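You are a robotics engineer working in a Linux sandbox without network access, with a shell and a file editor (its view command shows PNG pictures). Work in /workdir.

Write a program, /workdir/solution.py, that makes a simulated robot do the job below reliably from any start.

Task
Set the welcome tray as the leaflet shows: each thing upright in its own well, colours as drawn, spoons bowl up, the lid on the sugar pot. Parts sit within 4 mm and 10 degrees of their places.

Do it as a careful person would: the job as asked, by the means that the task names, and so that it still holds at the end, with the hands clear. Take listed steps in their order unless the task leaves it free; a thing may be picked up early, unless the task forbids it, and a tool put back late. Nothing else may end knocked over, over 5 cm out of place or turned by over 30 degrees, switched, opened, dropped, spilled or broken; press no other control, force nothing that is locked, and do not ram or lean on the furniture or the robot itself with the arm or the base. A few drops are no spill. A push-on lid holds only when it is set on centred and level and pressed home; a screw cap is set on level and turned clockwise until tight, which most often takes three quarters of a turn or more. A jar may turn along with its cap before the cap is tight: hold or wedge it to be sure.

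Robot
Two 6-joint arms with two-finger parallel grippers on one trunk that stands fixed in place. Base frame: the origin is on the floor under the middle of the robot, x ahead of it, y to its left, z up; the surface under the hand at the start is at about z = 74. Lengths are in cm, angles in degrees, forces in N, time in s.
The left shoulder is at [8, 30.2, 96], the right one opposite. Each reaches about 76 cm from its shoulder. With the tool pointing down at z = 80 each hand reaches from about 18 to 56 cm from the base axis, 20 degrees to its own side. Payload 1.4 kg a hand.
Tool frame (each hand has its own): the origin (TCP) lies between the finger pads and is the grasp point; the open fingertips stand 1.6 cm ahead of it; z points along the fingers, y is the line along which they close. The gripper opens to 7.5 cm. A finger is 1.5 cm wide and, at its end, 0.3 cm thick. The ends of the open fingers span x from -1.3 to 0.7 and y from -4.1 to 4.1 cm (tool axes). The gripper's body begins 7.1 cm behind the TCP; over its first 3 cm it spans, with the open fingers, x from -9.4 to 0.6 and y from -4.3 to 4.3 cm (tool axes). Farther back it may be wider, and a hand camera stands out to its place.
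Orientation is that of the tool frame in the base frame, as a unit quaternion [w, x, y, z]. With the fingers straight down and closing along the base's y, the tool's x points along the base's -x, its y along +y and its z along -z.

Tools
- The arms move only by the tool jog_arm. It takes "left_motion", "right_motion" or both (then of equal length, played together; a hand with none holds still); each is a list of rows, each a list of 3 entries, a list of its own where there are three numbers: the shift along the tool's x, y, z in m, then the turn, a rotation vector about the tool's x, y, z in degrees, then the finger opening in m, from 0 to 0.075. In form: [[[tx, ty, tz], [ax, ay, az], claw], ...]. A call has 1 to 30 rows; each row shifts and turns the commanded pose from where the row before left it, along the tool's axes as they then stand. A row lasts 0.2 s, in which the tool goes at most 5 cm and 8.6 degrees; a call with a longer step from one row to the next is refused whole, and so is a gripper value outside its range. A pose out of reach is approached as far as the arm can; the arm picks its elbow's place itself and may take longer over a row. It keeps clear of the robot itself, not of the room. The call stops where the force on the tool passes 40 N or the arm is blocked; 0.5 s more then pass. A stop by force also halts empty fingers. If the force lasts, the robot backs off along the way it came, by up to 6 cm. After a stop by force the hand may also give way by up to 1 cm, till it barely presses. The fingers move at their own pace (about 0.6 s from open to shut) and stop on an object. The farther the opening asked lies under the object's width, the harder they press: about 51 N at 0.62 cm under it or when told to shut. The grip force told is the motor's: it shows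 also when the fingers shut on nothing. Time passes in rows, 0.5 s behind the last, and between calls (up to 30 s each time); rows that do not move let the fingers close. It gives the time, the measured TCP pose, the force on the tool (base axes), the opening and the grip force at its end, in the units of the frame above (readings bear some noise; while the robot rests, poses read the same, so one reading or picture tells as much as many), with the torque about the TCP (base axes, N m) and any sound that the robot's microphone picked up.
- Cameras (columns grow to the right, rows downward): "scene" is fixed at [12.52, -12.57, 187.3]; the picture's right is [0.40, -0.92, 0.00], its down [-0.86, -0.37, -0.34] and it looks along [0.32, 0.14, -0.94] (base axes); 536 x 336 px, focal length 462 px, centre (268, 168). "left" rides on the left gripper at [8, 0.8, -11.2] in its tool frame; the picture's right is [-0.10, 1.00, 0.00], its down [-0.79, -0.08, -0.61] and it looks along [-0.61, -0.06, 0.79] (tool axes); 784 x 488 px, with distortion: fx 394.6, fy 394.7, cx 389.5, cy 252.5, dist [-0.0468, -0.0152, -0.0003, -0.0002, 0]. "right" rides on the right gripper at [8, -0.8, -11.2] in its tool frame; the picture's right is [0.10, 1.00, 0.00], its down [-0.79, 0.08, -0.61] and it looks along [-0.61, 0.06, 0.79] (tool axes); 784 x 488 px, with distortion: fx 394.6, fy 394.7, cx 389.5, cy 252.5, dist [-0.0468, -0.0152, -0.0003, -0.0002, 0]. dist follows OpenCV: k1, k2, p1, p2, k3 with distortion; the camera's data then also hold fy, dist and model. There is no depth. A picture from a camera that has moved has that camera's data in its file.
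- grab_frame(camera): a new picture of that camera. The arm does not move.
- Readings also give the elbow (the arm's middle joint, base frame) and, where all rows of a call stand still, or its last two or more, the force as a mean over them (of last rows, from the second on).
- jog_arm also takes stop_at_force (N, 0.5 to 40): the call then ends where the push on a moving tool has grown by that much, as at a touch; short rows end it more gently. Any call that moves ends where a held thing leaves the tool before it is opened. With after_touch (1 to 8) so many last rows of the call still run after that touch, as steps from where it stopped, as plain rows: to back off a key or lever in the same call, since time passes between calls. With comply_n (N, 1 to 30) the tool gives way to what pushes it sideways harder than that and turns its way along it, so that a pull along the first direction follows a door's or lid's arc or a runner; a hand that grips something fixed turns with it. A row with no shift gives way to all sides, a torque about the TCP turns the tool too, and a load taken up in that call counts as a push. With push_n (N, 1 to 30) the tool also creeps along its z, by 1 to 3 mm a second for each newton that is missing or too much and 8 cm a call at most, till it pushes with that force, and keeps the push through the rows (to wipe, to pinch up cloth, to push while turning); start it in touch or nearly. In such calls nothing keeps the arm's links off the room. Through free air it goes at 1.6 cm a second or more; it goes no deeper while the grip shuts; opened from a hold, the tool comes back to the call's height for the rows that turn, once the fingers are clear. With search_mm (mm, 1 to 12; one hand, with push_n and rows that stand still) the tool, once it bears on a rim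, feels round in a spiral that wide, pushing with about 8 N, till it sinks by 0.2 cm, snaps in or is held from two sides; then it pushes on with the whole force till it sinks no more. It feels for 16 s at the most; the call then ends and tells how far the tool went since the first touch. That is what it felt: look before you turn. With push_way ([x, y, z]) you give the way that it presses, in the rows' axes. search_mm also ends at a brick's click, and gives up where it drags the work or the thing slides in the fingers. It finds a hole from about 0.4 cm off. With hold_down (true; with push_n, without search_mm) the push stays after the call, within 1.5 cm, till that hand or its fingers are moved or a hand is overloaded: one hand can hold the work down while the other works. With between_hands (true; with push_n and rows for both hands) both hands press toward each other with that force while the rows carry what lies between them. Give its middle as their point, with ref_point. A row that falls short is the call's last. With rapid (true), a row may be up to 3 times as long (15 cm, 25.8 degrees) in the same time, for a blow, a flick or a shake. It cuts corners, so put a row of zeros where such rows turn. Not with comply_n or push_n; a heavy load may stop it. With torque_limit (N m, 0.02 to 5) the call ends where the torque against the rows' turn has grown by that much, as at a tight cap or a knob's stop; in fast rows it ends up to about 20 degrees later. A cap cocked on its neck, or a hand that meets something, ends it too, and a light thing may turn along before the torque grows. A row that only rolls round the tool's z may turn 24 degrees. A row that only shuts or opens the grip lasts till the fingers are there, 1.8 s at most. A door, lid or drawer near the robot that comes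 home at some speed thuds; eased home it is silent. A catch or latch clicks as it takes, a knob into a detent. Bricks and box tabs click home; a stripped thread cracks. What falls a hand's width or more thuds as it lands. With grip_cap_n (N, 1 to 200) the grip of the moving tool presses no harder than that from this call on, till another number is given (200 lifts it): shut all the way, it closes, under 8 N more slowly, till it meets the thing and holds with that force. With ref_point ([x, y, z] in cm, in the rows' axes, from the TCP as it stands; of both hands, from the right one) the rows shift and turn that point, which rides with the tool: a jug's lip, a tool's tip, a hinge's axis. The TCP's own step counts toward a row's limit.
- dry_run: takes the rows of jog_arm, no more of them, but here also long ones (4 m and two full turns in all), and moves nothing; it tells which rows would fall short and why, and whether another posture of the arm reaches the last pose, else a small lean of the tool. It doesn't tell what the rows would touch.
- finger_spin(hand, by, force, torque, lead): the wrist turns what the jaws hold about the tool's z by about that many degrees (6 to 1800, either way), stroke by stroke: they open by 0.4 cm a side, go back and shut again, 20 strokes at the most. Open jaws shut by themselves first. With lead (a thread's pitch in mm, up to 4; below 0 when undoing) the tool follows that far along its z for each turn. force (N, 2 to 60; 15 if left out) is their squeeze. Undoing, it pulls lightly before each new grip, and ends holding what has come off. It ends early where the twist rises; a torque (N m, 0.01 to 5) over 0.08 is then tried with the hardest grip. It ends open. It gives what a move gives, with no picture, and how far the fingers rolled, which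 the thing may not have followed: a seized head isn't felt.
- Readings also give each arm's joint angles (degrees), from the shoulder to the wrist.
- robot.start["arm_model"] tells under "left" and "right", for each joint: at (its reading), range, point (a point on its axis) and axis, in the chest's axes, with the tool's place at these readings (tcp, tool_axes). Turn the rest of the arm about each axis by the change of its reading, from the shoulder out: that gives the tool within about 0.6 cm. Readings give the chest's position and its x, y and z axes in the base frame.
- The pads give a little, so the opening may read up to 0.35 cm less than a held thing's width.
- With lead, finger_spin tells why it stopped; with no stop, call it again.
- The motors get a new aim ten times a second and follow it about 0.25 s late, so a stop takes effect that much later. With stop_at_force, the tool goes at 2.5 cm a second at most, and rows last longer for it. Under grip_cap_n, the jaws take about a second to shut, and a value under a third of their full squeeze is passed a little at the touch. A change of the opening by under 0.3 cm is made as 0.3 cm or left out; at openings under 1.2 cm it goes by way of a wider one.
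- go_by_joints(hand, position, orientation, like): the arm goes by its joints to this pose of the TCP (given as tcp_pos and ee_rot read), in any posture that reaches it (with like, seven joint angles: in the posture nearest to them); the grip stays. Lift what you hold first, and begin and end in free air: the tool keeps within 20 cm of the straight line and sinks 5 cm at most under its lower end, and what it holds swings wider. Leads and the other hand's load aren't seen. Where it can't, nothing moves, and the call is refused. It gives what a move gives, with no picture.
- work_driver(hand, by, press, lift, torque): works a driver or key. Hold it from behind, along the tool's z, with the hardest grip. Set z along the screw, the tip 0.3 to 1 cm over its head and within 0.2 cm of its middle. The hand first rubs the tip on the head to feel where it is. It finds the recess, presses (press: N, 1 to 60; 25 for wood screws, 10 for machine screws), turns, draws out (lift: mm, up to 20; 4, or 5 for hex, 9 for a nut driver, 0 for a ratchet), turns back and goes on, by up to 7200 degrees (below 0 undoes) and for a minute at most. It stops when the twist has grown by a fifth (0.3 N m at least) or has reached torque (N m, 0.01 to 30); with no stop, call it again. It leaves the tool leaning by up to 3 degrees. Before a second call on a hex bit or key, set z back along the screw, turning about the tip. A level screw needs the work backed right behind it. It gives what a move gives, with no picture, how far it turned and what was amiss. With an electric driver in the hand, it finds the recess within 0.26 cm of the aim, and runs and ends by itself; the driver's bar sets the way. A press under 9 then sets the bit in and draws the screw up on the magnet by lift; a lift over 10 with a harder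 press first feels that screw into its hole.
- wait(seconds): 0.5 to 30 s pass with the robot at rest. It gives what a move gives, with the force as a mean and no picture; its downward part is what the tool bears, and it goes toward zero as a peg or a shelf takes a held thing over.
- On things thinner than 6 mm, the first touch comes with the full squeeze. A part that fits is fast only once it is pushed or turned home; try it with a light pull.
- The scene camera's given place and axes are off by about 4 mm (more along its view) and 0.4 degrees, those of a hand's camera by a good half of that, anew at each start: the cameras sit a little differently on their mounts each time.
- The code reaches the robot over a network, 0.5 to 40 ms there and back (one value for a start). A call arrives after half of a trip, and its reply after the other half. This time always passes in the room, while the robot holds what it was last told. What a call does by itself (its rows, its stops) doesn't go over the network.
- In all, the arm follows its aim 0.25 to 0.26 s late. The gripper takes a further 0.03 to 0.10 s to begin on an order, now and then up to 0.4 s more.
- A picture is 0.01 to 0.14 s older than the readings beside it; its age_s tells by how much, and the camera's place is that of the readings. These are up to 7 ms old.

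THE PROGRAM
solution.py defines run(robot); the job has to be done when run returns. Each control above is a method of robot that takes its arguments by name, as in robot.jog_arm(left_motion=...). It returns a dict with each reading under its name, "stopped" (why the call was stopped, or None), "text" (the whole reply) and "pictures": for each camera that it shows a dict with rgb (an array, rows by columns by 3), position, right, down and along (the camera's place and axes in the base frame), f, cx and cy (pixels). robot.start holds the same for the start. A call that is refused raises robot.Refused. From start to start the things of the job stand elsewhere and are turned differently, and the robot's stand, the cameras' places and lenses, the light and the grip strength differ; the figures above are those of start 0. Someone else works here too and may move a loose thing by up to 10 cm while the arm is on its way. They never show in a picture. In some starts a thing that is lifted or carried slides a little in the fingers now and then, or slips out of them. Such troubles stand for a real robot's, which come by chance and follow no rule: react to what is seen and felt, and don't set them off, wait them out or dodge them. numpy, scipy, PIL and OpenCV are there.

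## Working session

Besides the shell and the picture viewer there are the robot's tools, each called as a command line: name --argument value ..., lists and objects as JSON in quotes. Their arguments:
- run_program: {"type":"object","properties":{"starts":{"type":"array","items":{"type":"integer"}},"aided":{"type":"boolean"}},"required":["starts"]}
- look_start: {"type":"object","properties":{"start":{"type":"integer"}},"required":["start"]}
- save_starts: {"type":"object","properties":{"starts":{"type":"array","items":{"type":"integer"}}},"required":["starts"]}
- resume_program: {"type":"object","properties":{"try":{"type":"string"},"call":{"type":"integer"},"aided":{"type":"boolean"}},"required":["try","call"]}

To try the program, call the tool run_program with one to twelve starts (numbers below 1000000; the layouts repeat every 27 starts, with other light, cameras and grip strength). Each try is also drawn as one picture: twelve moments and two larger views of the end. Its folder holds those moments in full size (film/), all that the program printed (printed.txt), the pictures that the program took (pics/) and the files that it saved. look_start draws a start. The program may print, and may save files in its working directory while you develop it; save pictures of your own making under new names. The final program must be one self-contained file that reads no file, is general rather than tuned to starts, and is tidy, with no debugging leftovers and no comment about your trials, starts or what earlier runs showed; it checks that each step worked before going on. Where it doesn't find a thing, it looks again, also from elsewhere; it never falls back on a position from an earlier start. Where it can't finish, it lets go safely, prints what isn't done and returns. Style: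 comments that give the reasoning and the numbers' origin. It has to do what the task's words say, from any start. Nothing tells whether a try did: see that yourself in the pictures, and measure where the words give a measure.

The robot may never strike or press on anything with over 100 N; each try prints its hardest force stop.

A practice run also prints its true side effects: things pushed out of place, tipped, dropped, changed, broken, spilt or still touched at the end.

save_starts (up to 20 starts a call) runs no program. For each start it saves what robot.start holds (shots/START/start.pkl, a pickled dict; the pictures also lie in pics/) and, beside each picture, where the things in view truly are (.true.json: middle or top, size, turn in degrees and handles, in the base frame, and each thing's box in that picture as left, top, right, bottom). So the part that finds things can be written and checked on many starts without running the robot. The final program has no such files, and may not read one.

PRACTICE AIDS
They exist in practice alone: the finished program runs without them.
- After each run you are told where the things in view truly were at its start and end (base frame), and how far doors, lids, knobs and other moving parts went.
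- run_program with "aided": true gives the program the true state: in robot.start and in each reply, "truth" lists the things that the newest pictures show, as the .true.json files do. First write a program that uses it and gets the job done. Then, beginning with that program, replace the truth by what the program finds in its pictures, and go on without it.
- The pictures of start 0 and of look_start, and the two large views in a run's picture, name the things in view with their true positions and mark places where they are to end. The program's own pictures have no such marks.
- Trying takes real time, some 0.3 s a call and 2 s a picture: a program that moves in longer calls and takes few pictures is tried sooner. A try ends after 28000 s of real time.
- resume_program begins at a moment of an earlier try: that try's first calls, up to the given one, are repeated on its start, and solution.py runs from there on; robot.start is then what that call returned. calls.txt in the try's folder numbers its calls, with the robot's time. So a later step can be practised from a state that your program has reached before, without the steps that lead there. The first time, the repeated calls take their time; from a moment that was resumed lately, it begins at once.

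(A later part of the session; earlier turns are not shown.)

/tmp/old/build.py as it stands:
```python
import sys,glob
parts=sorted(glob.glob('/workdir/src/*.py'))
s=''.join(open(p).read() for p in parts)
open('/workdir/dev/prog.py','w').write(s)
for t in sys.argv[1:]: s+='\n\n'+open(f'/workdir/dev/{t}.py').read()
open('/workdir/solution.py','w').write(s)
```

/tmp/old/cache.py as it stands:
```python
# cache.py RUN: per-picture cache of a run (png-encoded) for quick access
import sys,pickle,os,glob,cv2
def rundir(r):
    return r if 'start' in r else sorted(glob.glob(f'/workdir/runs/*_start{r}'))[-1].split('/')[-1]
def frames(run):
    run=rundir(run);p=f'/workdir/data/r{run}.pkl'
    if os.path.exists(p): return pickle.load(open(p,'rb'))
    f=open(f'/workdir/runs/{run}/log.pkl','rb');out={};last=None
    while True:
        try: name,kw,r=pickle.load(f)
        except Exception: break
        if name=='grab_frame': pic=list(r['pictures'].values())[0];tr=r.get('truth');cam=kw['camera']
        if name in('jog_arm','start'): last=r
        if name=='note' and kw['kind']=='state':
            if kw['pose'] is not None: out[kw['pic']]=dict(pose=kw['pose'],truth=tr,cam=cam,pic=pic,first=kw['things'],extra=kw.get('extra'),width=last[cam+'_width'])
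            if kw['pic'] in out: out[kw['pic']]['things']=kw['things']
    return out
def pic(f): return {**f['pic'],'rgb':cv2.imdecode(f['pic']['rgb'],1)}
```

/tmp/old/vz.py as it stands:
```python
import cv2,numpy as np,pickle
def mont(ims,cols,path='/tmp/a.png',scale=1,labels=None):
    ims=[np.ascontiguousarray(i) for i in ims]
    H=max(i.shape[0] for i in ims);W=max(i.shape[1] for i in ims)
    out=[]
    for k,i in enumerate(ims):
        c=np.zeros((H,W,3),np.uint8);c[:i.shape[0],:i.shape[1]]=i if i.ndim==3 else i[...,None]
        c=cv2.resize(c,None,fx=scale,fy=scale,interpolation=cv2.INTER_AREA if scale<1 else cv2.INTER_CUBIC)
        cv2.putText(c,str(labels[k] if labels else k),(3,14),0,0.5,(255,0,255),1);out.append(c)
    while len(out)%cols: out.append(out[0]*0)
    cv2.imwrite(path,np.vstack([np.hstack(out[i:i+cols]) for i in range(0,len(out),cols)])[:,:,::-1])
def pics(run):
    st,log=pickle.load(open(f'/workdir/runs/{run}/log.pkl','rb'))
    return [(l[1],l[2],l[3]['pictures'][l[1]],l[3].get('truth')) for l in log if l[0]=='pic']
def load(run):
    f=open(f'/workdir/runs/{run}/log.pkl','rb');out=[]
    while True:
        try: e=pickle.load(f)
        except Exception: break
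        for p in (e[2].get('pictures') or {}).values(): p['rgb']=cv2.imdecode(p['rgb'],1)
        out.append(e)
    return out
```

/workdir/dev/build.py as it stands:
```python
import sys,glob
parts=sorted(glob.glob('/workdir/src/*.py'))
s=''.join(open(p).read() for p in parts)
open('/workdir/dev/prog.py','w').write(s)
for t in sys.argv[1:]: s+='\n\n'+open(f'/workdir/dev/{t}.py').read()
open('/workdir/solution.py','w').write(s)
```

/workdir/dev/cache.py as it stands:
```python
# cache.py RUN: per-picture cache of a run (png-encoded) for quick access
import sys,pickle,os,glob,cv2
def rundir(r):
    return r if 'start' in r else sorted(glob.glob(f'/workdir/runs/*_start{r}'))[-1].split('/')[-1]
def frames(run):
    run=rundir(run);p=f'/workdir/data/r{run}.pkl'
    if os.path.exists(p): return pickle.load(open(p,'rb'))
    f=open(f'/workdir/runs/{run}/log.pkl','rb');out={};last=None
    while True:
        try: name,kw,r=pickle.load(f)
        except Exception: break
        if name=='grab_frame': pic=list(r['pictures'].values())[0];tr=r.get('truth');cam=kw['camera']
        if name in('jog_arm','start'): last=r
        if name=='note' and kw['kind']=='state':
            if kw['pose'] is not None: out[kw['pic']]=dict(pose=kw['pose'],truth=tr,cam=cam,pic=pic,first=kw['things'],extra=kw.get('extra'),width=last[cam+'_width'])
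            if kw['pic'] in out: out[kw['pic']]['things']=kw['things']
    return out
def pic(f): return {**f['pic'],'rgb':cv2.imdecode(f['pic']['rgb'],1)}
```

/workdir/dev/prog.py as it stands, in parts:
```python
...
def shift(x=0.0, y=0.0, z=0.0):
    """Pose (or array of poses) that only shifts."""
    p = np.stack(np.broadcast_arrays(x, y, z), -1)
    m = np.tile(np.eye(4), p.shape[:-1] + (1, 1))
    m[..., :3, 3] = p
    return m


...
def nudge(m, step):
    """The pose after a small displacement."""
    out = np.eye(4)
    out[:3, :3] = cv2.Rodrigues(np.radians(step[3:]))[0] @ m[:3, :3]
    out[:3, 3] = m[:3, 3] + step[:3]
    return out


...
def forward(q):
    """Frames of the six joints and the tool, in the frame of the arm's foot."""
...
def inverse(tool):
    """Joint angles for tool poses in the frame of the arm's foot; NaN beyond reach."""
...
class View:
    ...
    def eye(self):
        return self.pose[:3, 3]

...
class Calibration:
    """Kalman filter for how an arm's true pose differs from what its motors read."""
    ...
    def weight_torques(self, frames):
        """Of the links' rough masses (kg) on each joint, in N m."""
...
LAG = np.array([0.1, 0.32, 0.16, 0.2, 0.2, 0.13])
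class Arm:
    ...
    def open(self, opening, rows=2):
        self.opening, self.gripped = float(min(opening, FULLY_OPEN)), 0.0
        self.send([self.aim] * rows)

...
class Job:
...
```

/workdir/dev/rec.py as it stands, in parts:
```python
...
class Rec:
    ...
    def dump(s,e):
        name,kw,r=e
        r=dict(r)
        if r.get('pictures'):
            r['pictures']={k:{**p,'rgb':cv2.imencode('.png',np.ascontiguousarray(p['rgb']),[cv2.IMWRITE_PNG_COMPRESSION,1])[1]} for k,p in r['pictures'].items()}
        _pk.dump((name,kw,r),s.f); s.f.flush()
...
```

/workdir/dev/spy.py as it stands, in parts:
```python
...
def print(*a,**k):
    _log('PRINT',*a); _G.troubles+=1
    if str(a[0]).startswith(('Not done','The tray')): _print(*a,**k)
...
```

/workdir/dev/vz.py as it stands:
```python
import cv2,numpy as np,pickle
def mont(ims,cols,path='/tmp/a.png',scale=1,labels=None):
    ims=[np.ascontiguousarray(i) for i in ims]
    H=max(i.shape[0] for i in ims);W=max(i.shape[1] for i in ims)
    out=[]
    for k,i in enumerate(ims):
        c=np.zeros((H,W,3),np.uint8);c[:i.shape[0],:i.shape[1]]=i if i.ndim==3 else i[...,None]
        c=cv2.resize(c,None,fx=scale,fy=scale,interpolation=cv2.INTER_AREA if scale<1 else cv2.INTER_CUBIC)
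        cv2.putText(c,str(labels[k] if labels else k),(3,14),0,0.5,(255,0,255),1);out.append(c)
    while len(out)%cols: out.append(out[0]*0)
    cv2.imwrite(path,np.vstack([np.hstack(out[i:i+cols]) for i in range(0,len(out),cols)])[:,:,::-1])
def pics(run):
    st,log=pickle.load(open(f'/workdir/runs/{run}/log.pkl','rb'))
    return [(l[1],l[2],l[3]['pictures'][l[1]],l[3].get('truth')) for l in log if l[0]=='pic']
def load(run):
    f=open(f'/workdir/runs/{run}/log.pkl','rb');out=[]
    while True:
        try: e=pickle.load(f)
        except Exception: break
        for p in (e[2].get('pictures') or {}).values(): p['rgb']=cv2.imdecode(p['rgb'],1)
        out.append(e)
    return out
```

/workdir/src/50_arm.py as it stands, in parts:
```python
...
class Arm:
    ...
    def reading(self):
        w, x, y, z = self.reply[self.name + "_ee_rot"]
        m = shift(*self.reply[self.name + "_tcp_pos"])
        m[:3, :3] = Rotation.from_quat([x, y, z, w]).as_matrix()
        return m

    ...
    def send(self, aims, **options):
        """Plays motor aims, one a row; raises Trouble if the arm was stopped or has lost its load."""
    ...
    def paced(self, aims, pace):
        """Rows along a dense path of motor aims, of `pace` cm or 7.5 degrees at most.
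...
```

```bash
cd /workdir/dev; export OMP_NUM_THREADS=1; cat > an2.py <<'E'
from prog import *
import pickle,sys
from scipy.optimize import least_squares
np.set_printoptions(precision=2,suppress=True,linewidth=200)
cal=Calibration(np.eye(4))
for run in ['016_start0','016_start5','018_start14','018_start6','018_start9']:
    T=pickle.load(open(f'/workdir/data/t_{run}.pkl','rb'))
    for s in ('right','left'):
        E=[e for e in T if e['s']==s]
        R=[];seg=0;N=[]
        for i,e in enumerate(E):
            if e['kind']=='jog':
                if e['stop']: seg+=1;continue
                if np.isfinite(e['aims']).all() and np.isfinite(e['read']).all():
                    A=e['aims'];w=np.zeros(6)
                    for j in range(6):
                        dd=A[-1,j]-A[::-1,j];k=np.nonzero(abs(dd)>1)[0]
                        w[j]=np.sign(dd[k[0]]) if len(k) else 0
                    R.append(np.r_[A[-1],e['read'],w,cal.weight_torques(forward(e['read'])),seg,e['n']])
        R=np.array(R)
        if len(R)<40: continue
        k=R[:,24]==np.bincount(R[:,24].astype(int)).argmax();R=R[k]
        A,Q,W,TQ=R[:,:6],R[:,6:12],R[:,12:18],R[:,18:24];C=forward(A)[6]
        def res(p):
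            G=shift(30,0,0)@nudge(np.eye(4),p[:6])@shift(-30,0,0)
            return np.nan_to_num(inverse(G@C)-Q-W*p[6:12]-TQ*np.r_[0,p[12:15],0,0])
        f=least_squares(lambda p:np.r_[res(p)[W!=0],p*.05],np.zeros(15),loss='cauchy',f_scale=.1)
        r=res(f.x);r[W==0]=np.nan
        print(run,s,len(R),'segs',seg,'G',f.x[:6],'lag',f.x[6:12],'sag',f.x[12:]*10)
        print('    med',np.nanmedian(abs(r),0),'p90',np.nanpercentile(abs(r),90,0))
        if run=='018_start6':
            for a in range(60,100): print(int(R[a,25]),Q[a].round(0),r[a])
E
python an2.py; python - <<'E'
import pickle
f=open('/workdir/runs/018_start6/log.pkl','rb')
for i in range(12):
    n,k,r=pickle.load(f)
    if n=='jog_arm': last=r
print({k:v for k,v in last.items() if k not in('pictures','truth')})
E
```

```text
016_start0 right 342 segs 0 G [ 0.03 -0.05 -0.16  0.06  0.02  0.03] lag [0.1  0.32 0.18 0.34 0.26 0.21] sag [ 0.07  0.47 -4.97]
    med [0.16 0.24 0.4  0.37 0.11 0.19] p90 [0.47 1.55 1.26 1.04 0.48 0.59]
016_start0 left 188 segs 0 G [ 0.05 -0.11  0.02 -0.04  0.03 -0.03] lag [0.11 0.38 0.24 0.28 0.15 0.23] sag [ 0.08 -0.35  0.3 ]
    med [0.12 0.17 0.25 0.25 0.09 0.12] p90 [0.26 0.48 0.73 0.6  0.23 0.31]
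016_start5 right 189 segs 0 G [ 0.02  0.06  0.02 -0.01 -0.14 -0.27] lag [0.11 0.28 0.18 0.28 0.27 0.14] sag [-0.13  0.06 -1.24]
    med [0.08 0.26 0.28 0.24 0.12 0.17] p90 [0.21 1.19 1.39 1.9  0.41 0.39]
016_start5 left 276 segs 0 G [ 0.02 -0.04 -0.    0.15  0.02 -0.  ] lag [0.14 0.39 0.24 0.29 0.2  0.19] sag [-0.1   0.14 -0.38]
    med [0.09 0.16 0.21 0.21 0.11 0.17] p90 [0.27 0.43 0.61 0.59 0.24 0.41]
018_start14 right 105 segs 0 G [-0.01  0.07 -0.06  0.05 -0.05 -0.07] lag [0.16 0.38 0.3  0.29 0.31 0.39] sag [-0.11  0.32 -5.51]
    med [0.07 0.2  0.37 0.27 0.11 0.16] p90 [0.27 0.84 1.06 0.83 0.41 0.42]
018_start6 right 314 segs 0 G [ 0.07  0.04  0.01  0.13  0.07 -0.04] lag [0.07 0.37 0.16 0.28 0.28 0.2 ] sag [ 0.01 -0.07  0.59]
    med [0.06 0.17 0.28 0.27 0.11 0.1 ] p90 [0.18 0.53 0.85 0.77 0.29 0.29]
154 [ 25.  55. -32.  27.  20. -66.] [  nan  0.09 -0.34  0.08   nan   nan]
155 [ 25.  55. -31.  25.  20. -66.] [nan nan nan nan nan nan]
156 [ 25.  55. -31.  25.  20. -66.] [nan nan nan nan nan nan]
158 [ 25.  54. -35.  30.  20. -66.] [  nan  0.17 -0.9   0.25   nan   nan]
159 [ 25.  54. -35.  30.  20. -66.] [nan nan nan nan nan nan]
160 [ 26.  51. -32.  36.  23. -63.] [  nan -0.06 -0.31 -0.26  0.03 -0.06]
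162 [ 26.  51. -30.  34.  23. -63.] [  nan   nan -0.24 -0.26   nan   nan]
164 [ 26.  51. -30.  34.  22. -63.] [nan nan nan nan nan nan]
165 [ 26.  51. -29.  32.  22. -63.] [  nan   nan  0.71 -0.77   nan   nan]
166 [ 27.  51. -29.  31.  22. -63.] [ nan  nan 0.86  nan  nan  nan]
167 [ 26.  51. -29.  31.  22. -63.] [nan nan nan nan nan nan]
168 [ 26.  52. -29.  30.  22. -64.] [  nan   nan -0.5  -0.23   nan -0.02]
169 [ 26.  53. -31.  28.  21. -65.] [  nan  0.14 -0.19  0.     nan -0.03]
170 [ 26.  55. -33.  27.  20. -66.] [  nan -0.04  0.24 -0.3    nan -0.03]
171 [ 25.  55. -31.  25.  20. -66.] [nan nan nan nan nan nan]
172 [ 25.  55. -31.  25.  20. -66.] [nan nan nan nan nan nan]
174 [ 25.  54. -36.  31.  20. -66.] [  nan -0.04 -0.23 -0.2    nan   nan]
175 [ 25.  54. -36.  31.  20. -66.] [nan nan nan nan nan nan]
176 [ 26.  51. -32.  36.  22. -63.] [  nan -0.03 -0.36 -0.15  0.3   0.09]
178 [ 26.  51. -30.  34.  23. -63.] [  nan   nan -0.44 -0.08   nan   nan]
180 [ 26.  51. -30.  34.  23. -63.] [nan nan nan nan nan nan]
181 [ 26.  51. -28.  31.  22. -63.] [ nan  nan 0.19 0.05  nan  nan]
182 [ 27.  51. -28.  30.  22. -63.] [  nan   nan -0.06   nan   nan   nan]
183 [ 27.  51. -28.  30.  22. -63.] [nan nan nan nan nan nan]
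184 [ 26.  52. -30.  30.  21. -64.] [  nan  0.07 -0.02   nan   nan -0.17]
185 [ 26.  53. -31.  28.  21. -65.] [  nan  0.02 -0.11  0.15   nan  0.  ]
186 [ 26.  54. -32.  27.  20. -66.] [  nan  0.12 -0.18 -0.28   nan   nan]
187 [ 26.  54. -31.  25.  20. -66.] [nan nan nan nan nan nan]
188 [ 26.  55. -30.  24.  20. -66.] [nan nan nan nan nan nan]
190 [ 25.  54. -36.  31.  20. -66.] [  nan  0.08 -0.29 -0.26   nan   nan]
191 [ 25.  54. -36.  31.  20. -66.] [nan nan nan nan nan nan]
193 [ -18.   59.  -53.   73.   40. -111.] [ 0.13  0.03  0.03 -0.24  0.09  0.17]
194 [ -19.   57.  -47.   76.   39. -112.] [  nan  0.06 -0.52 -0.28  0.1   0.24]
196 [ -19.   57.  -46.   74.   39. -113.] [  nan   nan  0.29 -0.29   nan   nan]
198 [ -19.   56.  -44.   73.   39. -113.] [  nan   nan -0.16   nan   nan   nan]
199 [ -19.   57.  -43.   72.   40. -113.] [  nan   nan  0.83 -0.83   nan   nan]
200 [ -19.   57.  -44.   73.   40. -113.] [ nan  nan 1.11  nan  nan  nan]
201 [ -19.   57.  -44.   73.   40. -113.] [nan nan nan nan nan nan]
202 [ -19.   57.  -44.   70.   40. -113.] [  nan   nan  0.75 -0.37   nan   nan]
203 [ -19.   59.  -45.   68.   40. -113.] [  nan   nan   nan -0.24   nan   nan]
018_start9 right 113 segs 4 G [ 0.04 -0.01  0.02  0.28 -0.43  0.11] lag [0.01 0.44 0.21 0.27 0.36 0.2 ] sag [ 0.04 -0.77 -0.48]
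    med [0.05 0.13 0.26 0.27 0.08 0.08] p90 [0.2  0.6  1.08 0.79 0.26 0.24]
018_start9 left 46 segs 0 G [-0.19 -0.15 -0.14  0.05  0.33 -0.12] lag [0.12 0.29 0.28 0.06 0.22 0.22] sag [-0.2   0.03  1.28]
    med [0.09 0.21 0.25 0.18 0.12 0.14] p90 [0.29 0.51 0.68 0.55 0.3  0.35]
{'stopped': None, 'text': "t: 18.4\nleft_tcp_pos: [24.48, 52.0, 98.52]\nleft_ee_rot: [0.076, -0.423, 0.902, 0.039]\nleft_contact_force: [0.6, -0.6, -0.2]\nleft_moment: [-0.02, 0.02, 0.01]\nleft_width: 7.52\nleft_finger_force: 0.1\nleft_joint angles: [-49.8, 3.8, 0.0, 98.5, 67.8, 90.4, 0.4]\nleft_elbow: [8.4, 32.91, 122.3]\nright_tcp_pos: [42.44, -10.42, 93.96]\nright_ee_rot: [0.049, 0.339, 0.924, 0.167]\nright_contact_force: [-0.4, -0.6, 2.0]\nright_moment: [-0.03, 0.03, 0.04]\nright_width: 7.52\nright_finger_force: 0.0\nright_joint angles: [18.5, 20.8, 0.0, 92.3, 50.2, 78.7, 60.5]\nright_elbow: [16.81, -26.41, 120.7]\nright joints allow a turn about the tool's z of: [50.0, -190.0]\nchest position: [-0.01, -0.0, 96.01]\nchest axes: [[1.0, 0.0, 0.0], [0.0, 1.0, 0.0], [0.0, 0.0, 1.0]]", 't': 18.4, 'left_tcp_pos': [24.48, 52.0, 98.52], 'left_ee_rot': [0.076, -0.423, 0.902, 0.039], 'left_contact_force': [0.6, -0.6, -0.2], 'left_moment': [-0.02, 0.02, 0.01], 'left_width': 7.52, 'left_finger_force': 0.1, 'left_joint angles': [-49.8, 3.8, 0.0, 98.5, 67.8, 90.4, 0.4], 'left_elbow': [8.4, 32.91, 122.3], 'right_tcp_pos': [42.44, -10.42, 93.96], 'right_ee_rot': [0.049, 0.339, 0.924, 0.167], 'right_contact_force': [-0.4, -0.6, 2.0], 'right_moment': [-0.03, 0.03, 0.04], 'right_width': 7.52, 'right_finger_force': 0.0, 'right_joint angles': [18.5, 20.8, 0.0, 92.3, 50.2, 78.7, 60.5], 'right_elbow': [16.81, -26.41, 120.7], "right joints allow a turn about the tool's z of": [50.0, -190.0], 'chest position': [-0.01,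 -0.0, 96.01], 'chest axes': [[1.0, 0.0, 0.0], [0.0, 1.0, 0.0], [0.0, 0.0, 1.0]]}
```

```bash
cd /workdir/dev; export OMP_NUM_THREADS=1; cat > an3.py <<'E'
from prog import *
import pickle,sys
from ms import rd,J
np.set_printoptions(precision=2,suppress=True,linewidth=200,floatmode='fixed')
run=sys.argv[1];a,b=map(int,sys.argv[2:4])
T={e['n']:e for e in pickle.load(open(f'/workdir/data/t_{run}.pkl','rb'))}
f=open(f'/workdir/runs/{run}/log.pkl','rb');n=0
while n<b:
    name,kw,r=pickle.load(f)
    if name in('start','note'): continue
    n+=1
    if n<a or n not in T: continue
    e=T[n];s=e['s']
    if s+'_joint angles' in r:
        j=np.array(r[s+'_joint angles']);j=np.array([j[0],j[1],j[3],j[4],j[5],j[6]])
    else: j=None
    if e['kind']=='jog': print(n,f"t{r['t']}",len(e['aims']),'aim',e['aims'][-1,1:4],'a-read',(e['aims'][-1]-e['read'])[1:4],'direct',j[1:4],'a-d',(e['aims'][-1,1:4]-j[1:4]+[0,90,0]),'tcp',(forward(e['read'])[6]-forward(e['aims'][-1])[6])[:3,3]*10)
    else: print(n,'pic',e['read'][1:4],list(r.keys()) if n<a+5 else '')
E
python an3.py 018_start6 153 204
```

```text
153 t257.9 6 aim [ 53.50 -30.84  28.10] a-read [ 0.02  0.46 -0.70] direct [53.40 58.90 28.60] a-d [ 0.10  0.26 -0.50] tcp [-1.29  0.92  1.62]
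154 t259.6 6 aim [ 54.83 -32.36  26.29] a-read [ 0.23  0.00 -0.41] direct [54.60 57.70 26.60] a-d [ 0.23 -0.06 -0.31] tcp [-2.11  1.03  1.31]
155 t261.1 5 aim [ 55.02 -31.47  25.52] a-read [ 0.44 -0.51  0.03] direct [54.60 59.00 25.60] a-d [ 0.42 -0.47 -0.08] tcp [-2.12  0.69  1.14]
156 t262.7 5 aim [ 55.27 -30.66  24.58] a-read [ 0.36 -0.09 -0.37] direct [54.90 59.40 25.00] a-d [ 0.37 -0.06 -0.42] tcp [-1.34 -0.19  2.11]
157 pic [ 54.96 -30.72  25.08] ['stopped', 'text', 'taken', 'truth', 'pictures']
158 t265.4 10 aim [ 53.49 -35.59  30.72] a-read [-0.47 -0.51  0.30] direct [54.00 54.80 30.60] a-d [-0.51 -0.39  0.12] tcp [-1.16 -0.92 -7.82]
159 t266.7 4 aim [ 53.49 -35.59  30.72] a-read [-0.49 -0.43  0.25] direct [54.00 54.80 30.60] a-d [-0.51 -0.39  0.12] tcp [-1.06 -0.92 -7.72]
160 t269.3 10 aim [ 50.13 -31.92  36.14] a-read [-0.67  0.37 -0.20] direct [50.80 57.60 36.40] a-d [-0.67  0.48 -0.26] tcp [ 1.23 -2.06 -4.85]
161 pic [ 50.76 -32.34  36.47] 
162 t271.4 7 aim [ 50.95 -29.61  33.24] a-read [-0.06  0.41 -0.74] direct [50.90 60.20 33.70] a-d [ 0.05  0.19 -0.46] tcp [ 0.14 -2.27  0.63]
163 pic [ 50.82 -29.68  33.73] 
164 t272.7 3 aim [ 51.12 -29.46  32.81] a-read [ 0.08  0.61 -1.15] direct [50.90 60.20 33.70] a-d [ 0.22  0.34 -0.89] tcp [-0.48 -2.16  2.50]
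165 t274.2 5 aim [ 51.40 -27.82  30.72] a-read [ 0.40  1.33 -1.25] direct [51.00 60.80 32.00] a-d [ 0.40  1.38 -1.28] tcp [ 2.32 -0.29 10.21]
166 t277.4 13 aim [ 51.40 -27.82  30.72] a-read [ 0.15  1.48 -0.61] direct [51.20 60.70 31.30] a-d [ 0.20  1.48 -0.58] tcp [ 3.92  2.11 10.11]
167 t278.7 4 aim [ 51.40 -27.82  30.72] a-read [ 0.03  1.59 -0.74] direct [51.30 60.70 31.30] a-d [ 0.10  1.48 -0.58] tcp [4.12 1.41 9.31]
168 t280.6 7 aim [ 52.29 -29.52  29.38] a-read [ 0.51 -0.18 -0.71] direct [51.80 60.70 30.10] a-d [ 0.49 -0.22 -0.72] tcp [-3.55  0.60  2.45]
169 t282.5 6 aim [ 53.38 -30.95  27.80] a-read [ 0.28  0.14 -0.48] direct [53.10 59.10 28.10] a-d [ 0.28 -0.05 -0.30] tcp [-2.33  2.31  2.77]
170 t284.3 6 aim [ 54.71 -32.45  25.98] a-read [ 0.09  0.59 -0.78] direct [54.60 57.00 26.80] a-d [ 0.11  0.55 -0.82] tcp [-1.54  2.01  2.97]
171 t285.8 5 aim [ 54.90 -31.55  25.21] a-read [ 0.30 -0.41  0.04] direct [54.60 58.80 25.20] a-d [ 0.30 -0.35  0.01] tcp [-1.85  0.84  0.51]
172 t287.3 5 aim [ 55.14 -30.75  24.27] a-read [ 0.24  0.29 -0.47] direct [54.90 59.00 24.70] a-d [ 0.24  0.25 -0.43] tcp [-0.83  0.96  3.24]
173 pic [ 54.84 -30.95  24.76] 
174 t290.0 10 aim [ 53.40 -35.77  30.44] a-read [-0.67  0.17 -0.16] direct [54.00 54.20 30.50] a-d [-0.60  0.03 -0.06] tcp [-0.77  0.02 -6.50]
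175 t291.4 4 aim [ 53.40 -35.77  30.44] a-read [-0.68  0.15 -0.14] direct [54.00 54.20 30.50] a-d [-0.60  0.03 -0.06] tcp [-0.77  0.02 -6.60]
176 t294.1 11 aim [ 49.99 -31.46  35.88] a-read [-0.64  0.32 -0.09] direct [50.60 58.40 35.80] a-d [-0.61  0.14  0.08] tcp [ 1.48 -1.84 -4.71]
177 pic [ 50.54 -31.60  35.88] 
178 t296.2 7 aim [ 51.00 -29.88  33.58] a-read [ 0.28  0.21 -0.56] direct [50.70 60.00 34.10] a-d [ 0.30  0.12 -0.52] tcp [ 0.55 -2.40  3.12]
179 pic [ 50.63 -30.00  34.14] 
180 t297.7 4 aim [ 51.33 -29.36  32.72] a-read [ 0.16  0.81 -1.23] direct [51.10 60.00 33.80] a-d [ 0.23  0.64 -1.08] tcp [-0.16 -1.37  4.57]
181 t299.2 5 aim [ 51.48 -27.53  30.58] a-read [ 0.70  0.81 -0.42] direct [50.90 61.40 31.30] a-d [ 0.58  1.07 -0.72] tcp [ 2.87  0.90 11.78]
182 t302.4 13 aim [ 51.48 -27.53  30.58] a-read [0.60 0.57 0.53] direct [50.90 61.90 30.10] a-d [0.58 0.57 0.48] tcp [ 4.27  2.90 11.18]
183 t303.7 4 aim [ 51.48 -27.53  30.58] a-read [0.62 0.49 0.59] direct [50.90 61.90 30.10] a-d [0.58 0.57 0.48] tcp [ 4.17  2.90 10.98]
184 t305.6 7 aim [ 52.29 -29.24  29.26] a-read [ 0.22  0.30 -0.59] direct [52.00 60.70 29.70] a-d [ 0.29  0.06 -0.44] tcp [-1.85  1.61  2.88]
185 t307.4 6 aim [ 53.42 -30.77  27.70] a-read [ 0.16  0.22 -0.33] direct [53.30 58.90 28.20] a-d [ 0.12  0.33 -0.50] tcp [-1.46  2.13  2.32]
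186 t309.1 6 aim [ 54.74 -32.18  25.88] a-read [ 0.25  0.17 -0.77] direct [54.40 57.80 26.50] a-d [ 0.34  0.02 -0.62] tcp [-2.77  1.25  1.77]
187 t310.6 5 aim [ 54.92 -31.28  25.11] a-read [ 0.51 -0.17 -0.07] direct [54.50 58.80 25.20] a-d [ 0.42 -0.08 -0.09] tcp [-1.45  1.90  3.99]
188 t312.2 5 aim [ 55.16 -30.48  24.16] a-read [ 0.49 -0.33  0.20] direct [54.70 59.80 24.00] a-d [ 0.46 -0.28  0.16] tcp [-0.23  0.13  3.28]
189 pic [ 54.62 -30.12  24.08] 
190 t314.9 10 aim [ 53.41 -35.47  30.35] a-read [-0.55  0.11 -0.22] direct [54.00 54.40 30.50] a-d [-0.59  0.13 -0.15] tcp [-1.05 -0.23 -5.78]
191 t316.2 4 aim [ 53.41 -35.47  30.35] a-read [-0.57  0.16 -0.26] direct [54.00 54.40 30.50] a-d [-0.59  0.13 -0.15] tcp [-0.95 -0.33 -5.68]
193 t320.0 16 aim [ 59.49 -52.53  72.12] a-read [ 0.09  0.67 -0.72] direct [59.40 36.80 72.90] a-d [ 0.09  0.67 -0.78] tcp [-0.77 -0.77  3.29]
194 t322.3 9 aim [ 56.89 -47.43  75.72] a-read [-0.58  0.04 -0.19] direct [57.40 42.80 75.80] a-d [-0.51 -0.23 -0.08] tcp [-1.09  0.94 -4.76]
195 pic [ 57.33 -47.23  75.83] 
196 t324.2 5 aim [ 56.57 -44.98  73.35] a-read [-0.66  0.80 -0.73] direct [57.30 44.10 74.20] a-d [-0.73  0.92 -0.85] tcp [-0.94  0.70 -2.87]
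197 pic [ 57.28 -45.97  74.34] 
198 t325.7 4 aim [ 56.25 -43.18  72.23] a-read [-0.17  0.32 -0.28] direct [56.50 46.40 72.60] a-d [-0.25  0.42 -0.37] tcp [-0.34  0.93 -0.54]
199 t327.4 6 aim [ 57.41 -42.07  71.12] a-read [ 0.83  1.29 -1.24] direct [56.70 46.40 72.60] a-d [ 0.71  1.53 -1.48] tcp [ 1.50  0.26 13.25]
200 t330.6 13 aim [ 57.41 -42.07  71.12] a-read [ 0.64  1.57 -1.52] direct [56.70 46.50 72.50] a-d [ 0.71  1.43 -1.38] tcp [ 1.40  0.26 12.95]
201 t331.9 4 aim [ 57.41 -42.07  71.12] a-read [ 0.66  1.58 -1.54] direct [56.70 46.50 72.50] a-d [ 0.71  1.43 -1.38] tcp [ 1.40  0.36 13.15]
202 t333.8 7 aim [ 57.60 -43.52  69.66] a-read [ 0.22  0.91 -0.79] direct [57.50 45.30 70.70] a-d [ 0.10  1.18 -1.04] tcp [ 0.70 -1.54  6.16]
203 t335.6 6 aim [ 58.64 -44.56  67.83] a-read [-0.15  0.67 -0.65] direct [58.70 44.90 68.40] a-d [-0.06  0.54 -0.57] tcp [-0.42 -2.03  1.26]
204 t337.3 6 aim [ 59.35 -45.37  65.79] a-read [-0.17  0.81 -0.74] direct [59.40 44.10 66.30] a-d [-0.05  0.53 -0.51] tcp [-0.25 -1.27  1.65]
```

```bash
cd /workdir/dev; for s in 8 9; do echo "## $s"; grep -n -A16 "PICK card" ../runs/018_start$s/log.txt | grep -v "pic " | cut -c1-150 | head -48; done; cat ov.py | head -40
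```

```text
## 8
76: 113 PICK card right [  9.03 -36.71  80.82] lean 0 w0.2 site [ 0.   0.  10.3] [-20.  56. -36.  48.   8.  71.]
79- 120    glide [-0.62  0.07 -0.09] miss [-0.02  0.08 -0.07] 0.3 
80- 121    glide [ 0.4  -0.08 -0.79] miss [-0.01  0.01  0.31] 0.5 
81- 122    glide [ 0.34 -0.01 -1.04] miss [ 0.05 -0.11  0.02] 0.4 
82- 124   shut 0.44 6.9
83- 125 PRINT card: the card slipped out of the fingers
84- 127 SEARCH ['card']
89- 139   confirm cup True  c0.55 s0.69 d0.05  err[-0.02  0.06 -0.01] tilt 0/0
90- 139   confirm pot True  c0.48 s0.66 d0.04  
## 9
53:  88 PICK card right [  8.97 -36.7   80.9 ] lean -0 w0.2 site [ 0.   0.  10.3] [-27.  58. -38.  43.  13.  66.]
56-  95    glide [-0.74  0.18 -0.33] miss [ 0.05 -0.   -0.16] 0.3 
57-  96    glide [ 0.44  0.   -0.69] miss [-0.   -0.08  0.47] 0.6 
58-  97    glide [ 0.4   0.08 -1.17] miss [-0.09 -0.05 -0.29] 0.1 
59-  98    glide [0.09 0.05 0.29] miss [-0.06 -0.02 -0.25] 0.6 
60-  99 PRINT card: the right arm stopped in row 3 (right hand): the held thing left the tool; the commanded pose is now the measured one
61: 102 PICK card right [  8.97 -36.7   80.9 ] lean 12 w0.2 site [ 0.   0.  10.3] [-23.  57. -39.  46.  -2.  70.]
64- 109    glide [-0.62  0.01  0.11] miss [-0.04 -0.06  0.04] 0.2 
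65- 110    glide [ 0.46  0.06 -0.98] miss [0.07 0.05 0.31] 0.7 
66- 111    glide [ 0.26 -0.05 -1.05] miss [-0.14  0.11 -0.05] 0.7 
67- 112    glide [ 0.14 -0.11  0.05] miss [ 0.17 -0.03 -0.11] 0.3 
68- 113 PRINT card: the right arm stopped in row 2 (right hand): the held thing left the tool; the commanded pose is now the measured one
69: 116 PICK card right [  8.97 -36.7   80.9 ] lean 12 w0.2 site [ 0.   0.  10.3] [ -21.   59.  -44.   57.   19. -110.]
72- 123    glide [-0.76 -0.06 -0.62] miss [ 0.11  0.11 -0.14] 0.3 
73- 124    glide [ 0.31 -0.11 -0.8 ] miss [-0.13  0.02  0.27] 0.4 
74- 125    glide [ 0.45 -0.02 -1.  ] miss [-0.11  0.05  0.  ] 0.4 
75- 127   shut 0.55 7.0
76- 128    glide [0. 0. 3.] miss [ 0.1  -0.06 -1.03] 0.3 [ 12.52 -36.77  78.14]
77- 129   shut 0.16 16.8
79- 130   load  s1.00 w0.16 dh [ 0.13 -0.01  0.13 -0.06  0.96  0.11] foot [ 12.57 -36.9   78.27] 
80- 132  PUT [10.25  2.   76.5 ] 0.9 lean 27 [ 22.  56. -38.  43.   3. -70.]
81- 133    glide [-3.18 -0.08 -1.23] miss [-0.06 -0.16 -0.47] 0.8 [10.1   1.75 78.39]
83- 134   load  s1.00 w0.16 dh [ 0.02  0.    0.02 -0.03  0.11  0.23] foot [10.02  1.99 78.43] 
84- 135    glide [ 0.13  0.1  -0.56] miss [0.05 0.   0.06] 0.2 [10.31  2.02 77.97]
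--
219: 251 PICK card right [  9.08 -36.92  80.86] lean 0 w0.2 site [ 0.   0.  10.3] [ -17.   58.  -40.   53.    6. -106.]
222- 258    glide [-0.67  0.01 -0.2 ] miss [ 0.    0.06 -0.2 ] 0.2 
223- 259    glide [ 0.39 -0.06 -0.81] miss [-0.02  0.01  0.33] 0.1 
224- 260    glide [ 0.31 -0.01 -1.07] miss [ 0.14 -0.13  0.18] 0.6 
225- 261    glide [-0.14  0.13 -0.18] miss [-0.13  0.14 -0.29] 0.5 
226- 263   shut 0.55 7.8
227- 264 PRINT card: the card slipped out of the fingers
228- 266 SEARCH ['card']
233- 278   confirm cup True  c0.63 s0.62 d0.15  err[-0.04  0.29  0.22] tilt 5/0
234- 278   confirm lid True  c0.33 s0.73 d0.09  
235- 278   confirm cup True  c0.54 s0.73 d0.40  err[-0.42 -0.07 -0.  ] tilt 0/0
--
237: 280 PICK card right [  9.   -36.7   80.86] lean 12 w0.2 site [ 0.   0.  10.3] [ -22.   55.  -35.   49.   20. -110.]
240- 287    glide [-0.93 -0.14 -0.45] miss [-0.05  0.04  0.02] 0.1 
241- 288    glide [ 0.52 -0.04 -0.95] miss [-0.05 -0.02  0.31] 0.2 
242- 289    glide [ 0.41  0.02 -1.02] miss [-0.05 -0.14 -0.08] 0.3 
243- 290    glide [0.05 0.14 0.08] miss [ 0.03 -0.04 -0.09] 0.2 
244- 292   shut 0.62 27.3
245- 293 PRINT card: the card slipped out of the fingers
246- 295 SEARCH ['card']
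251- 307   confirm cup True  c0.67 s0.61 d0.07  err[-0.01  0.29  0.17] tilt 4/0
252- 307   confirm lid True  c0.51 s0.88 d0.36  
253- 307   confirm cup True  c0.48 s0.69 d0.25  err[-1.24  1.9   0.  ] tilt 0/0
# ov.py RUN pic[:name[:radius]] ...   overlays of believed outlines
from prog import *
import vz,sys,glob
from cache import frames,pic
def draw(f,name=None,R=None,n=480,marks=True):
    v=View(pic(f),f['pose']);T=[Thing(a,p) for a,p,_ in f['things']];T+=[Thing(a,p) for a,p,_ in f['first'] if a not in [t.name for t in T]]
    if name:
        th=min([t for t in T if t.name.startswith(name)],key=lambda t:np.linalg.norm(t.centre-v.eye))
        u=v.project(th.centre);R=(R or th.kind.size*1.3)*v.lens.focal[0]/((th.centre-v.eye)@v.pose[:3,2]);k=n/2/R;size=(n,n)
    else: u=np.array([392,244]);k=1;size=(784,488)
    o=np.array(size)/2
    im=cv2.warpAffine(v.rgb,np.array([[k,0,o[0]-k*u[0]],[0,k,o[1]-k*u[1]]]),size,flags=cv2.INTER_CUBIC)
    bl=[b for t in T for b in t.blockers(0)]
    if marks:
      for t in T:
        for p in (v.project(outline(t.kind,t.pose,v,FIXED+[b for o2 in T if o2 is not t for b in o2.blockers(0)])[0])-u)*k+o: cv2.circle(im,tuple(int(round(x)) for x in p),int(k>1.5),(255,0,255),-1)
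      P=LANDMARKS[LANDMARKS[:,9]==0,:3];P=P[v.sees(P,bl)]
      for p in (v.project(P)-u)*k+o: cv2.circle(im,tuple(int(round(x)) for x in p),int(k>1.5),(0,255,255),-1)
    return im[::-1,::-1]
if __name__=='__main__':
    F=frames(sys.argv[1]);ims=[];lab=[]
    for a in sys.argv[2:]:
        p=a.lstrip('-').split(':');ims.append(draw(F[int(p[0])],p[1] if len(p)>1 else None,float(p[2]) if len(p)>2 else None,marks=a[0]!='-'));lab.append(a)
    vz.mont(ims,min(len(ims),3 if ims[0].shape[1]<500 else 2),labels=lab)
```

```bash
cd /workdir/dev; export OMP_NUM_THREADS=1; cat > an4.py <<'E'
from prog import *
import pickle,sys,re
from scipy.optimize import least_squares
np.set_printoptions(precision=2,suppress=True,linewidth=200)
D={}
for run in ['016_start0','016_start2','016_start5','018_start14','018_start6','018_start9']:
    T=pickle.load(open(f'/workdir/data/t_{run}.pkl','rb'))
    for s in ('right','left'):
        E=[e for e in T if e['s']==s];R=[];last=None;lastaim=None
        for e in E:
            if e['kind']=='jog':
                if last is not None and not e['stop'] and np.isfinite(e['aims']).all() and np.isfinite(e['read']).all():
                    A=np.vstack([lastaim,e['aims']])
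                    if np.ptp(A,axis=0).max()>.05: R.append((last,A,e['read']))
                lastaim=e['read'] if e['stop'] else e['aims'][-1]
            last=e['read']
        if len(R)>60: D[run,s]=R
def tcp(q): return forward(q)[6][...,:3,3]
def pack(R):
    n=max(len(r[1]) for r in R)
    return np.array([r[0] for r in R]),np.array([np.vstack([r[1],np.tile(r[1][-1],(n-len(r[1]),1))]) for r in R]),np.array([r[2] for r in R])
def model(L,A,lag,b=0):
    q=L.copy()
    for k in range(1,A.shape[1]): q=np.clip(q,A[:,k]-b-lag,A[:,k]-b+lag)
    return q
for key,R in D.items():
    L,A,Q=pack(R);P=tcp(Q)
    r0=(P-tcp(model(L,A,LAG)))*10
    free=r0[:,2]<5
    f=least_squares(lambda p:np.r_[((P-tcp(model(L,A,p[:6],p[6:])))*10)[free].ravel(),(p[:6]-LAG)*8,p[6:]*8],np.r_[LAG,np.zeros(6)],loss='soft_l1',f_scale=.7)
    r1=(P-tcp(model(L,A,f.x[:6],f.x[6:])))*10
    small=free&(np.linalg.norm(P-tcp(L),axis=1)<3);far=small&(Q[:,2]<-15)
    print(*key,small.sum(),far.sum(),'lag',f.x[:6],'b',f.x[6:])
    for nm,r in(('fixed',r0),('fit',r1)):
        print('   ',nm,'med',np.median(r[small],0),'abs',np.median(abs(r[small]),0),'p90',np.percentile(abs(r[small]),90,0),'| far',*( (np.median(abs(r[far]),0),np.percentile(abs(r[far]),90,0)) if far.sum()>8 else ()))
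E
python an4.py
```

```text
016_start0 right 211 177 lag [0.18 0.33 0.37 0.38 0.39 0.16] b [ 0.17 -0.15 -0.08 -0.24 -0.35 -0.17]
    fixed med [-1.9  -1.4  -1.54] abs [1.94 1.45 2.16] p90 [3.36 3.44 5.73] | far [2.04 1.54 2.24] [3.23 3.55 5.75]
    fit med [-0.29 -0.18 -0.1 ] abs [0.92 0.68 1.61] p90 [2.23 1.71 4.33] | far [0.9  0.68 1.7 ] [2.01 1.69 4.35]
016_start0 left 110 50 lag [0.13 0.4  0.14 0.23 0.22 0.15] b [ 0.07 -0.13  0.18 -0.18 -0.02  0.  ]
    fixed med [-0.21 -0.35 -0.06] abs [0.53 0.5  1.12] p90 [1.76 1.44 3.32] | far [0.46 0.43 1.19] [1.38 1.15 3.45]
    fit med [-0.05 -0.03 -0.01] abs [0.48 0.52 1.09] p90 [1.79 1.31 2.93] | far [0.44 0.44 1.27] [0.98 1.18 2.74]
016_start2 right 169 70 lag [0.11 0.4  0.34 0.38 0.25 0.11] b [-0.07 -0.23  0.22 -0.27  0.08  0.17]
    fixed med [-0.54 -0.02 -0.1 ] abs [1.01 0.44 1.62] p90 [3.11 1.27 4.34] | far [1.73 0.6  1.96] [3.31 1.64 4.56]
    fit med [-0.26 -0.12  0.15] abs [0.79 0.48 1.45] p90 [2.12 1.23 3.71] | far [0.98 0.51 1.53] [2.46 1.26 5.  ]
016_start2 left 111 46 lag [0.13 0.4  0.24 0.22 0.19 0.18] b [ 0.02 -0.03 -0.09  0.04  0.05 -0.07]
    fixed med [-0.28  0.33 -0.33] abs [0.8  0.59 1.31] p90 [1.96 1.37 3.54] | far [0.72 0.6  1.87] [1.88 1.3  4.4 ]
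    fit med [ 0.05  0.31 -0.2 ] abs [0.74 0.47 1.22] p90 [2.06 1.58 3.56] | far [0.58 0.46 1.52] [1.71 1.44 4.04]
016_start5 right 46 20 lag [0.15 0.35 0.19 0.29 0.29 0.14] b [ 0.08  0.12 -0.14  0.3  -0.1  -0.  ]
    fixed med [ 0.72 -0.05  1.04] abs [1.65 0.47 1.7 ] p90 [7.6  5.66 4.54] | far [6.45 3.11 2.17] [ 8.11 11.48  4.83]
    fit med [ 0.2  -0.11  0.38] abs [1.47 0.51 0.98] p90 [6.58 5.67 4.09] | far [5.95 2.67 1.85] [ 7.12 10.87  4.55]
016_start5 left 166 23 lag [0.13 0.42 0.22 0.28 0.27 0.15] b [ 0.   -0.19  0.12 -0.04  0.09 -0.12]
    fixed med [-0.04 -0.11 -0.29] abs [0.65 0.51 1.17] p90 [1.55 1.38 3.22] | far [0.87 0.5  1.68] [2.05 0.99 4.  ]
    fit med [-0.12  0.13  0.13] abs [0.59 0.57 0.81] p90 [1.59 1.36 2.65] | far [0.74 0.58 1.06] [1.9  1.22 3.25]
018_start14 right 54 54 lag [0.13 0.36 0.07 0.15 0.25 0.08] b [-0.08 -0.11  0.09 -0.12  0.01  0.3 ]
    fixed med [-0.58  0.64 -0.27] abs [0.96 0.76 1.79] p90 [2.66 1.68 4.32] | far [0.96 0.76 1.79] [2.66 1.68 4.32]
    fit med [-0.06 -0.01  0.29] abs [0.54 0.42 1.18] p90 [2.73 1.35 4.88] | far [0.54 0.42 1.18] [2.73 1.35 4.88]
018_start6 right 184 151 lag [0.12 0.42 0.14 0.14 0.29 0.14] b [-0.03 -0.36  0.51 -0.42  0.06 -0.09]
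    fixed med [ 0.32  0.46 -0.32] abs [0.72 0.7  1.12] p90 [1.45 1.52 3.57] | far [0.71 0.71 1.2 ] [1.53 1.53 3.76]
    fit med [0.11 0.15 0.  ] abs [0.59 0.51 0.95] p90 [1.49 1.17 2.91] | far [0.63 0.52 1.08] [1.62 1.29 3.1 ]
018_start9 right 84 83 lag [0.16 0.32 0.11 0.1  0.2  0.15] b [-0.07  0.05 -0.04 -0.05  0.02  0.  ]
    fixed med [-0.55  0.82  0.12] abs [1.01 1.02 1.65] p90 [2.13 2.01 3.15] | far [1.03 1.   1.65] [2.14 2.01 3.16]
    fit med [-0.49  0.24 -0.09] abs [0.89 0.73 1.52] p90 [2.08 1.53 3.1 ] | far [0.89 0.72 1.53] [2.09 1.54 3.12]
```

```bash
cd /workdir/dev; cat > xa.py <<'E'
import pickle
def run(robot):
    job=Job(robot);arm=job.arms[0];L=[]
    arm.opening=7.5
    q=np.array([5.,44,-35,58,5,-70])
    arm.send(arm.paced(np.linspace(arm.aim,q,30),3))
    def rec(tag):
        L.append((tag,arm.aim.copy(),arm.reading(),np.array(arm.reply['right_joint angles']),arm.reply['t'],arm.reply['right_contact_force']))
    def to(d,base=None): return inverse(shift(*d)@forward(arm.aim if base is None else base)[6])
    def wait(t):
        arm.reply=robot.wait(seconds=t);rec('wait')
    rec('start');wait(.5);wait(.5);wait(2)
    for sgn in (-1,1):
        for k in range(16):
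            arm.send([to((0,0,.1*sgn))]);rec('z1')
        wait(.5);wait(2)
    for sgn in (-1,1,-1):
        for k in range(5):
            arm.send(arm.paced([to((0,0,.5*sgn))],.6));rec('z5')
        wait(1)
    for sgn in (-1,1):
        for k in range(10):
            arm.send([to((.1*sgn,0,0))]);rec('x1')
    rng=np.random.default_rng(1)
    for mode in range(3):
        for k in range(12):
            t=to(rng.uniform(-1,1,3)*(.6,.6,1.2),q)
            A=list(arm.paced([t],.6))
            if mode==1: A+=[t+np.array([.1,.38,.2,.27,.27,.16])*a for a in(1.6,-1.4,1.2,-1,.8,-.6,0)]
            if mode==2: A+=[t+np.array([.1,.38,.2,.27,.27,.16])*a for a in(1.5,1.5,-1.25,-1.25,1,1,-.75,-.75,0)]
            arm.send(A);rec(f'm{mode}')
    pickle.dump(L,open('L.pkl','wb'))
E
python build.py xa
```

```text
(no output)
```

run_program --starts '[0,6]' --aided true

```text
start 0: the program ran to its end; ended at 177 s after 114 calls; force stops 0; side effects: none; picture: runs/019_start0/film.png
truly, at the start (base frame, cm): blue tea carton middle [56.5, 20.9, 78.4], turned -90.0 degrees; green tea carton middle [55.4, 39.9, 78.4], turned -62.0 degrees; yellow tea carton middle [57.5, 31.0, 78.4], turned 46.0 degrees; shortbread packet middle [50.0, 37.3, 79.0], turned 103.0 degrees; shortbread packet middle [37.7, 38.1, 79.0], turned -109.0 degrees; small milk bottle middle [49.1, 19.3, 79.8], turned 12.0 degrees; mini red jam jar middle [37.1, 30.8, 77.4], turned -89.0 degrees; mini orange jam jar middle [37.4, 21.0, 77.4], turned 172.0 degrees; mini purple jam jar middle [42.6, 31.9, 77.4], turned -2.0 degrees; gold coffee capsule middle [32.7, 39.7, 76.7], turned 13.0 degrees; teal coffee capsule middle [44.0, 38.2, 76.7], turned 156.0 degrees; gold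 coffee capsule middle [50.5, 29.0, 76.7], turned 73.0 degrees; teal coffee capsule middle [28.8, 25.6, 76.7], turned 153.0 degrees; blue rimmed cup middle [28.7, -0.2, 78.1], turned -80.0 degrees; coffee spoon middle [57.4, -25.2, 80.9], turned -90.0 degrees; blue rimmed cup middle [43.5, -42.6, 78.1], turned -129.0 degrees
truly, at the end (base frame, cm): blue tea carton middle [56.5, 20.9, 78.4], turned -90.0 degrees; green tea carton middle [55.4, 39.9, 78.4], turned -62.0 degrees; yellow tea carton middle [57.5, 31.0, 78.4], turned 46.0 degrees; shortbread packet middle [50.0, 37.3, 79.0], turned 103.0 degrees; shortbread packet middle [37.7, 38.1, 79.0], turned -109.0 degrees; small milk bottle middle [49.1, 19.3, 79.8], turned 12.0 degrees; mini red jam jar middle [37.1, 30.8, 77.4], turned -89.0 degrees; mini orange jam jar middle [37.4, 21.0, 77.4], turned 172.0 degrees; mini purple jam jar middle [42.6, 31.9, 77.4], turned -2.0 degrees; gold coffee capsule middle [32.7, 39.7, 76.7], turned 13.0 degrees; teal coffee capsule middle [44.0, 38.2, 76.7], turned 156.0 degrees; gold coffee capsule middle [50.5, 29.0, 76.7], turned 73.0 degrees; teal coffee capsule middle [28.8, 25.6, 76.7], turned 153.0 degrees; blue rimmed cup middle [28.7, -0.2, 78.1], turned -80.0 degrees; coffee spoon middle [57.4, -25.2, 80.9], turned -90.0 degrees; blue rimmed cup middle [43.5, -42.6, 78.1], turned -129.0 degrees

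start 6: the program ran to its end; ended at 175 s after 114 calls; force stops 0; side effects: none; picture: runs/019_start6/film.png
truly, at the start (base frame, cm): blue tea carton middle [61.5, 18.8, 78.4], turned 20.0 degrees; green tea carton middle [59.2, 40.1, 78.4], turned -135.0 degrees; yellow tea carton middle [61.5, 28.7, 78.4], turned -90.0 degrees; shortbread packet middle [36.1, 25.5, 79.0], turned 28.0 degrees; shortbread packet middle [52.2, 40.3, 79.0], turned -21.0 degrees; small milk bottle middle [55.1, 21.1, 79.8], turned -89.0 degrees; mini red jam jar middle [55.3, 29.2, 77.4], turned 54.0 degrees; mini orange jam jar middle [32.8, 33.1, 77.4], turned -103.0 degrees; mini purple jam jar middle [45.0, 23.1, 77.4], turned 101.0 degrees; gold coffee capsule middle [28.9, 40.3, 75.5], turned 78.0 degrees; teal coffee capsule middle [45.6, 29.4, 76.7], turned 93.0 degrees; gold coffee capsule middle [35.6, 2.2, 76.7], turned 19.0 degrees; teal coffee capsule middle [29.8, 16.1, 75.5], turned -96.0 degrees; blue rimmed cup middle [32.9, -22.6, 78.1], turned -74.0 degrees; coffee spoon middle [62.4, -25.2, 80.9], turned -90.0 degrees; blue rimmed cup middle [34.0, -32.4, 78.1], turned 2.0 degrees
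truly, at the end (base frame, cm): blue tea carton middle [61.5, 18.8, 78.4], turned 20.0 degrees; green tea carton middle [59.2, 40.1, 78.4], turned -135.0 degrees; yellow tea carton middle [61.5, 28.7, 78.4], turned -90.0 degrees; shortbread packet middle [36.1, 25.5, 79.0], turned 28.0 degrees; shortbread packet middle [52.2, 40.3, 79.0], turned -21.0 degrees; small milk bottle middle [55.1, 21.1, 79.8], turned -89.0 degrees; mini red jam jar middle [55.3, 29.2, 77.4], turned 54.0 degrees; mini orange jam jar middle [32.8, 33.1, 77.4], turned -103.0 degrees; mini purple jam jar middle [45.0, 23.1, 77.4], turned 101.0 degrees; gold coffee capsule middle [28.9, 40.3, 75.5], turned 78.0 degrees; teal coffee capsule middle [45.6, 29.4, 76.7], turned 93.0 degrees; gold coffee capsule middle [35.6, 2.2, 76.7], turned 19.0 degrees; teal coffee capsule middle [29.8, 16.1, 75.5], turned -96.0 degrees; coffee spoon middle [62.4, -25.2, 80.9], turned -90.0 degrees; blue rimmed cup middle [34.0, -32.4, 78.1], turned 2.0 degrees; coffee spoon middle [62.4, -30.0, 80.9], turned -90.0 degrees
```

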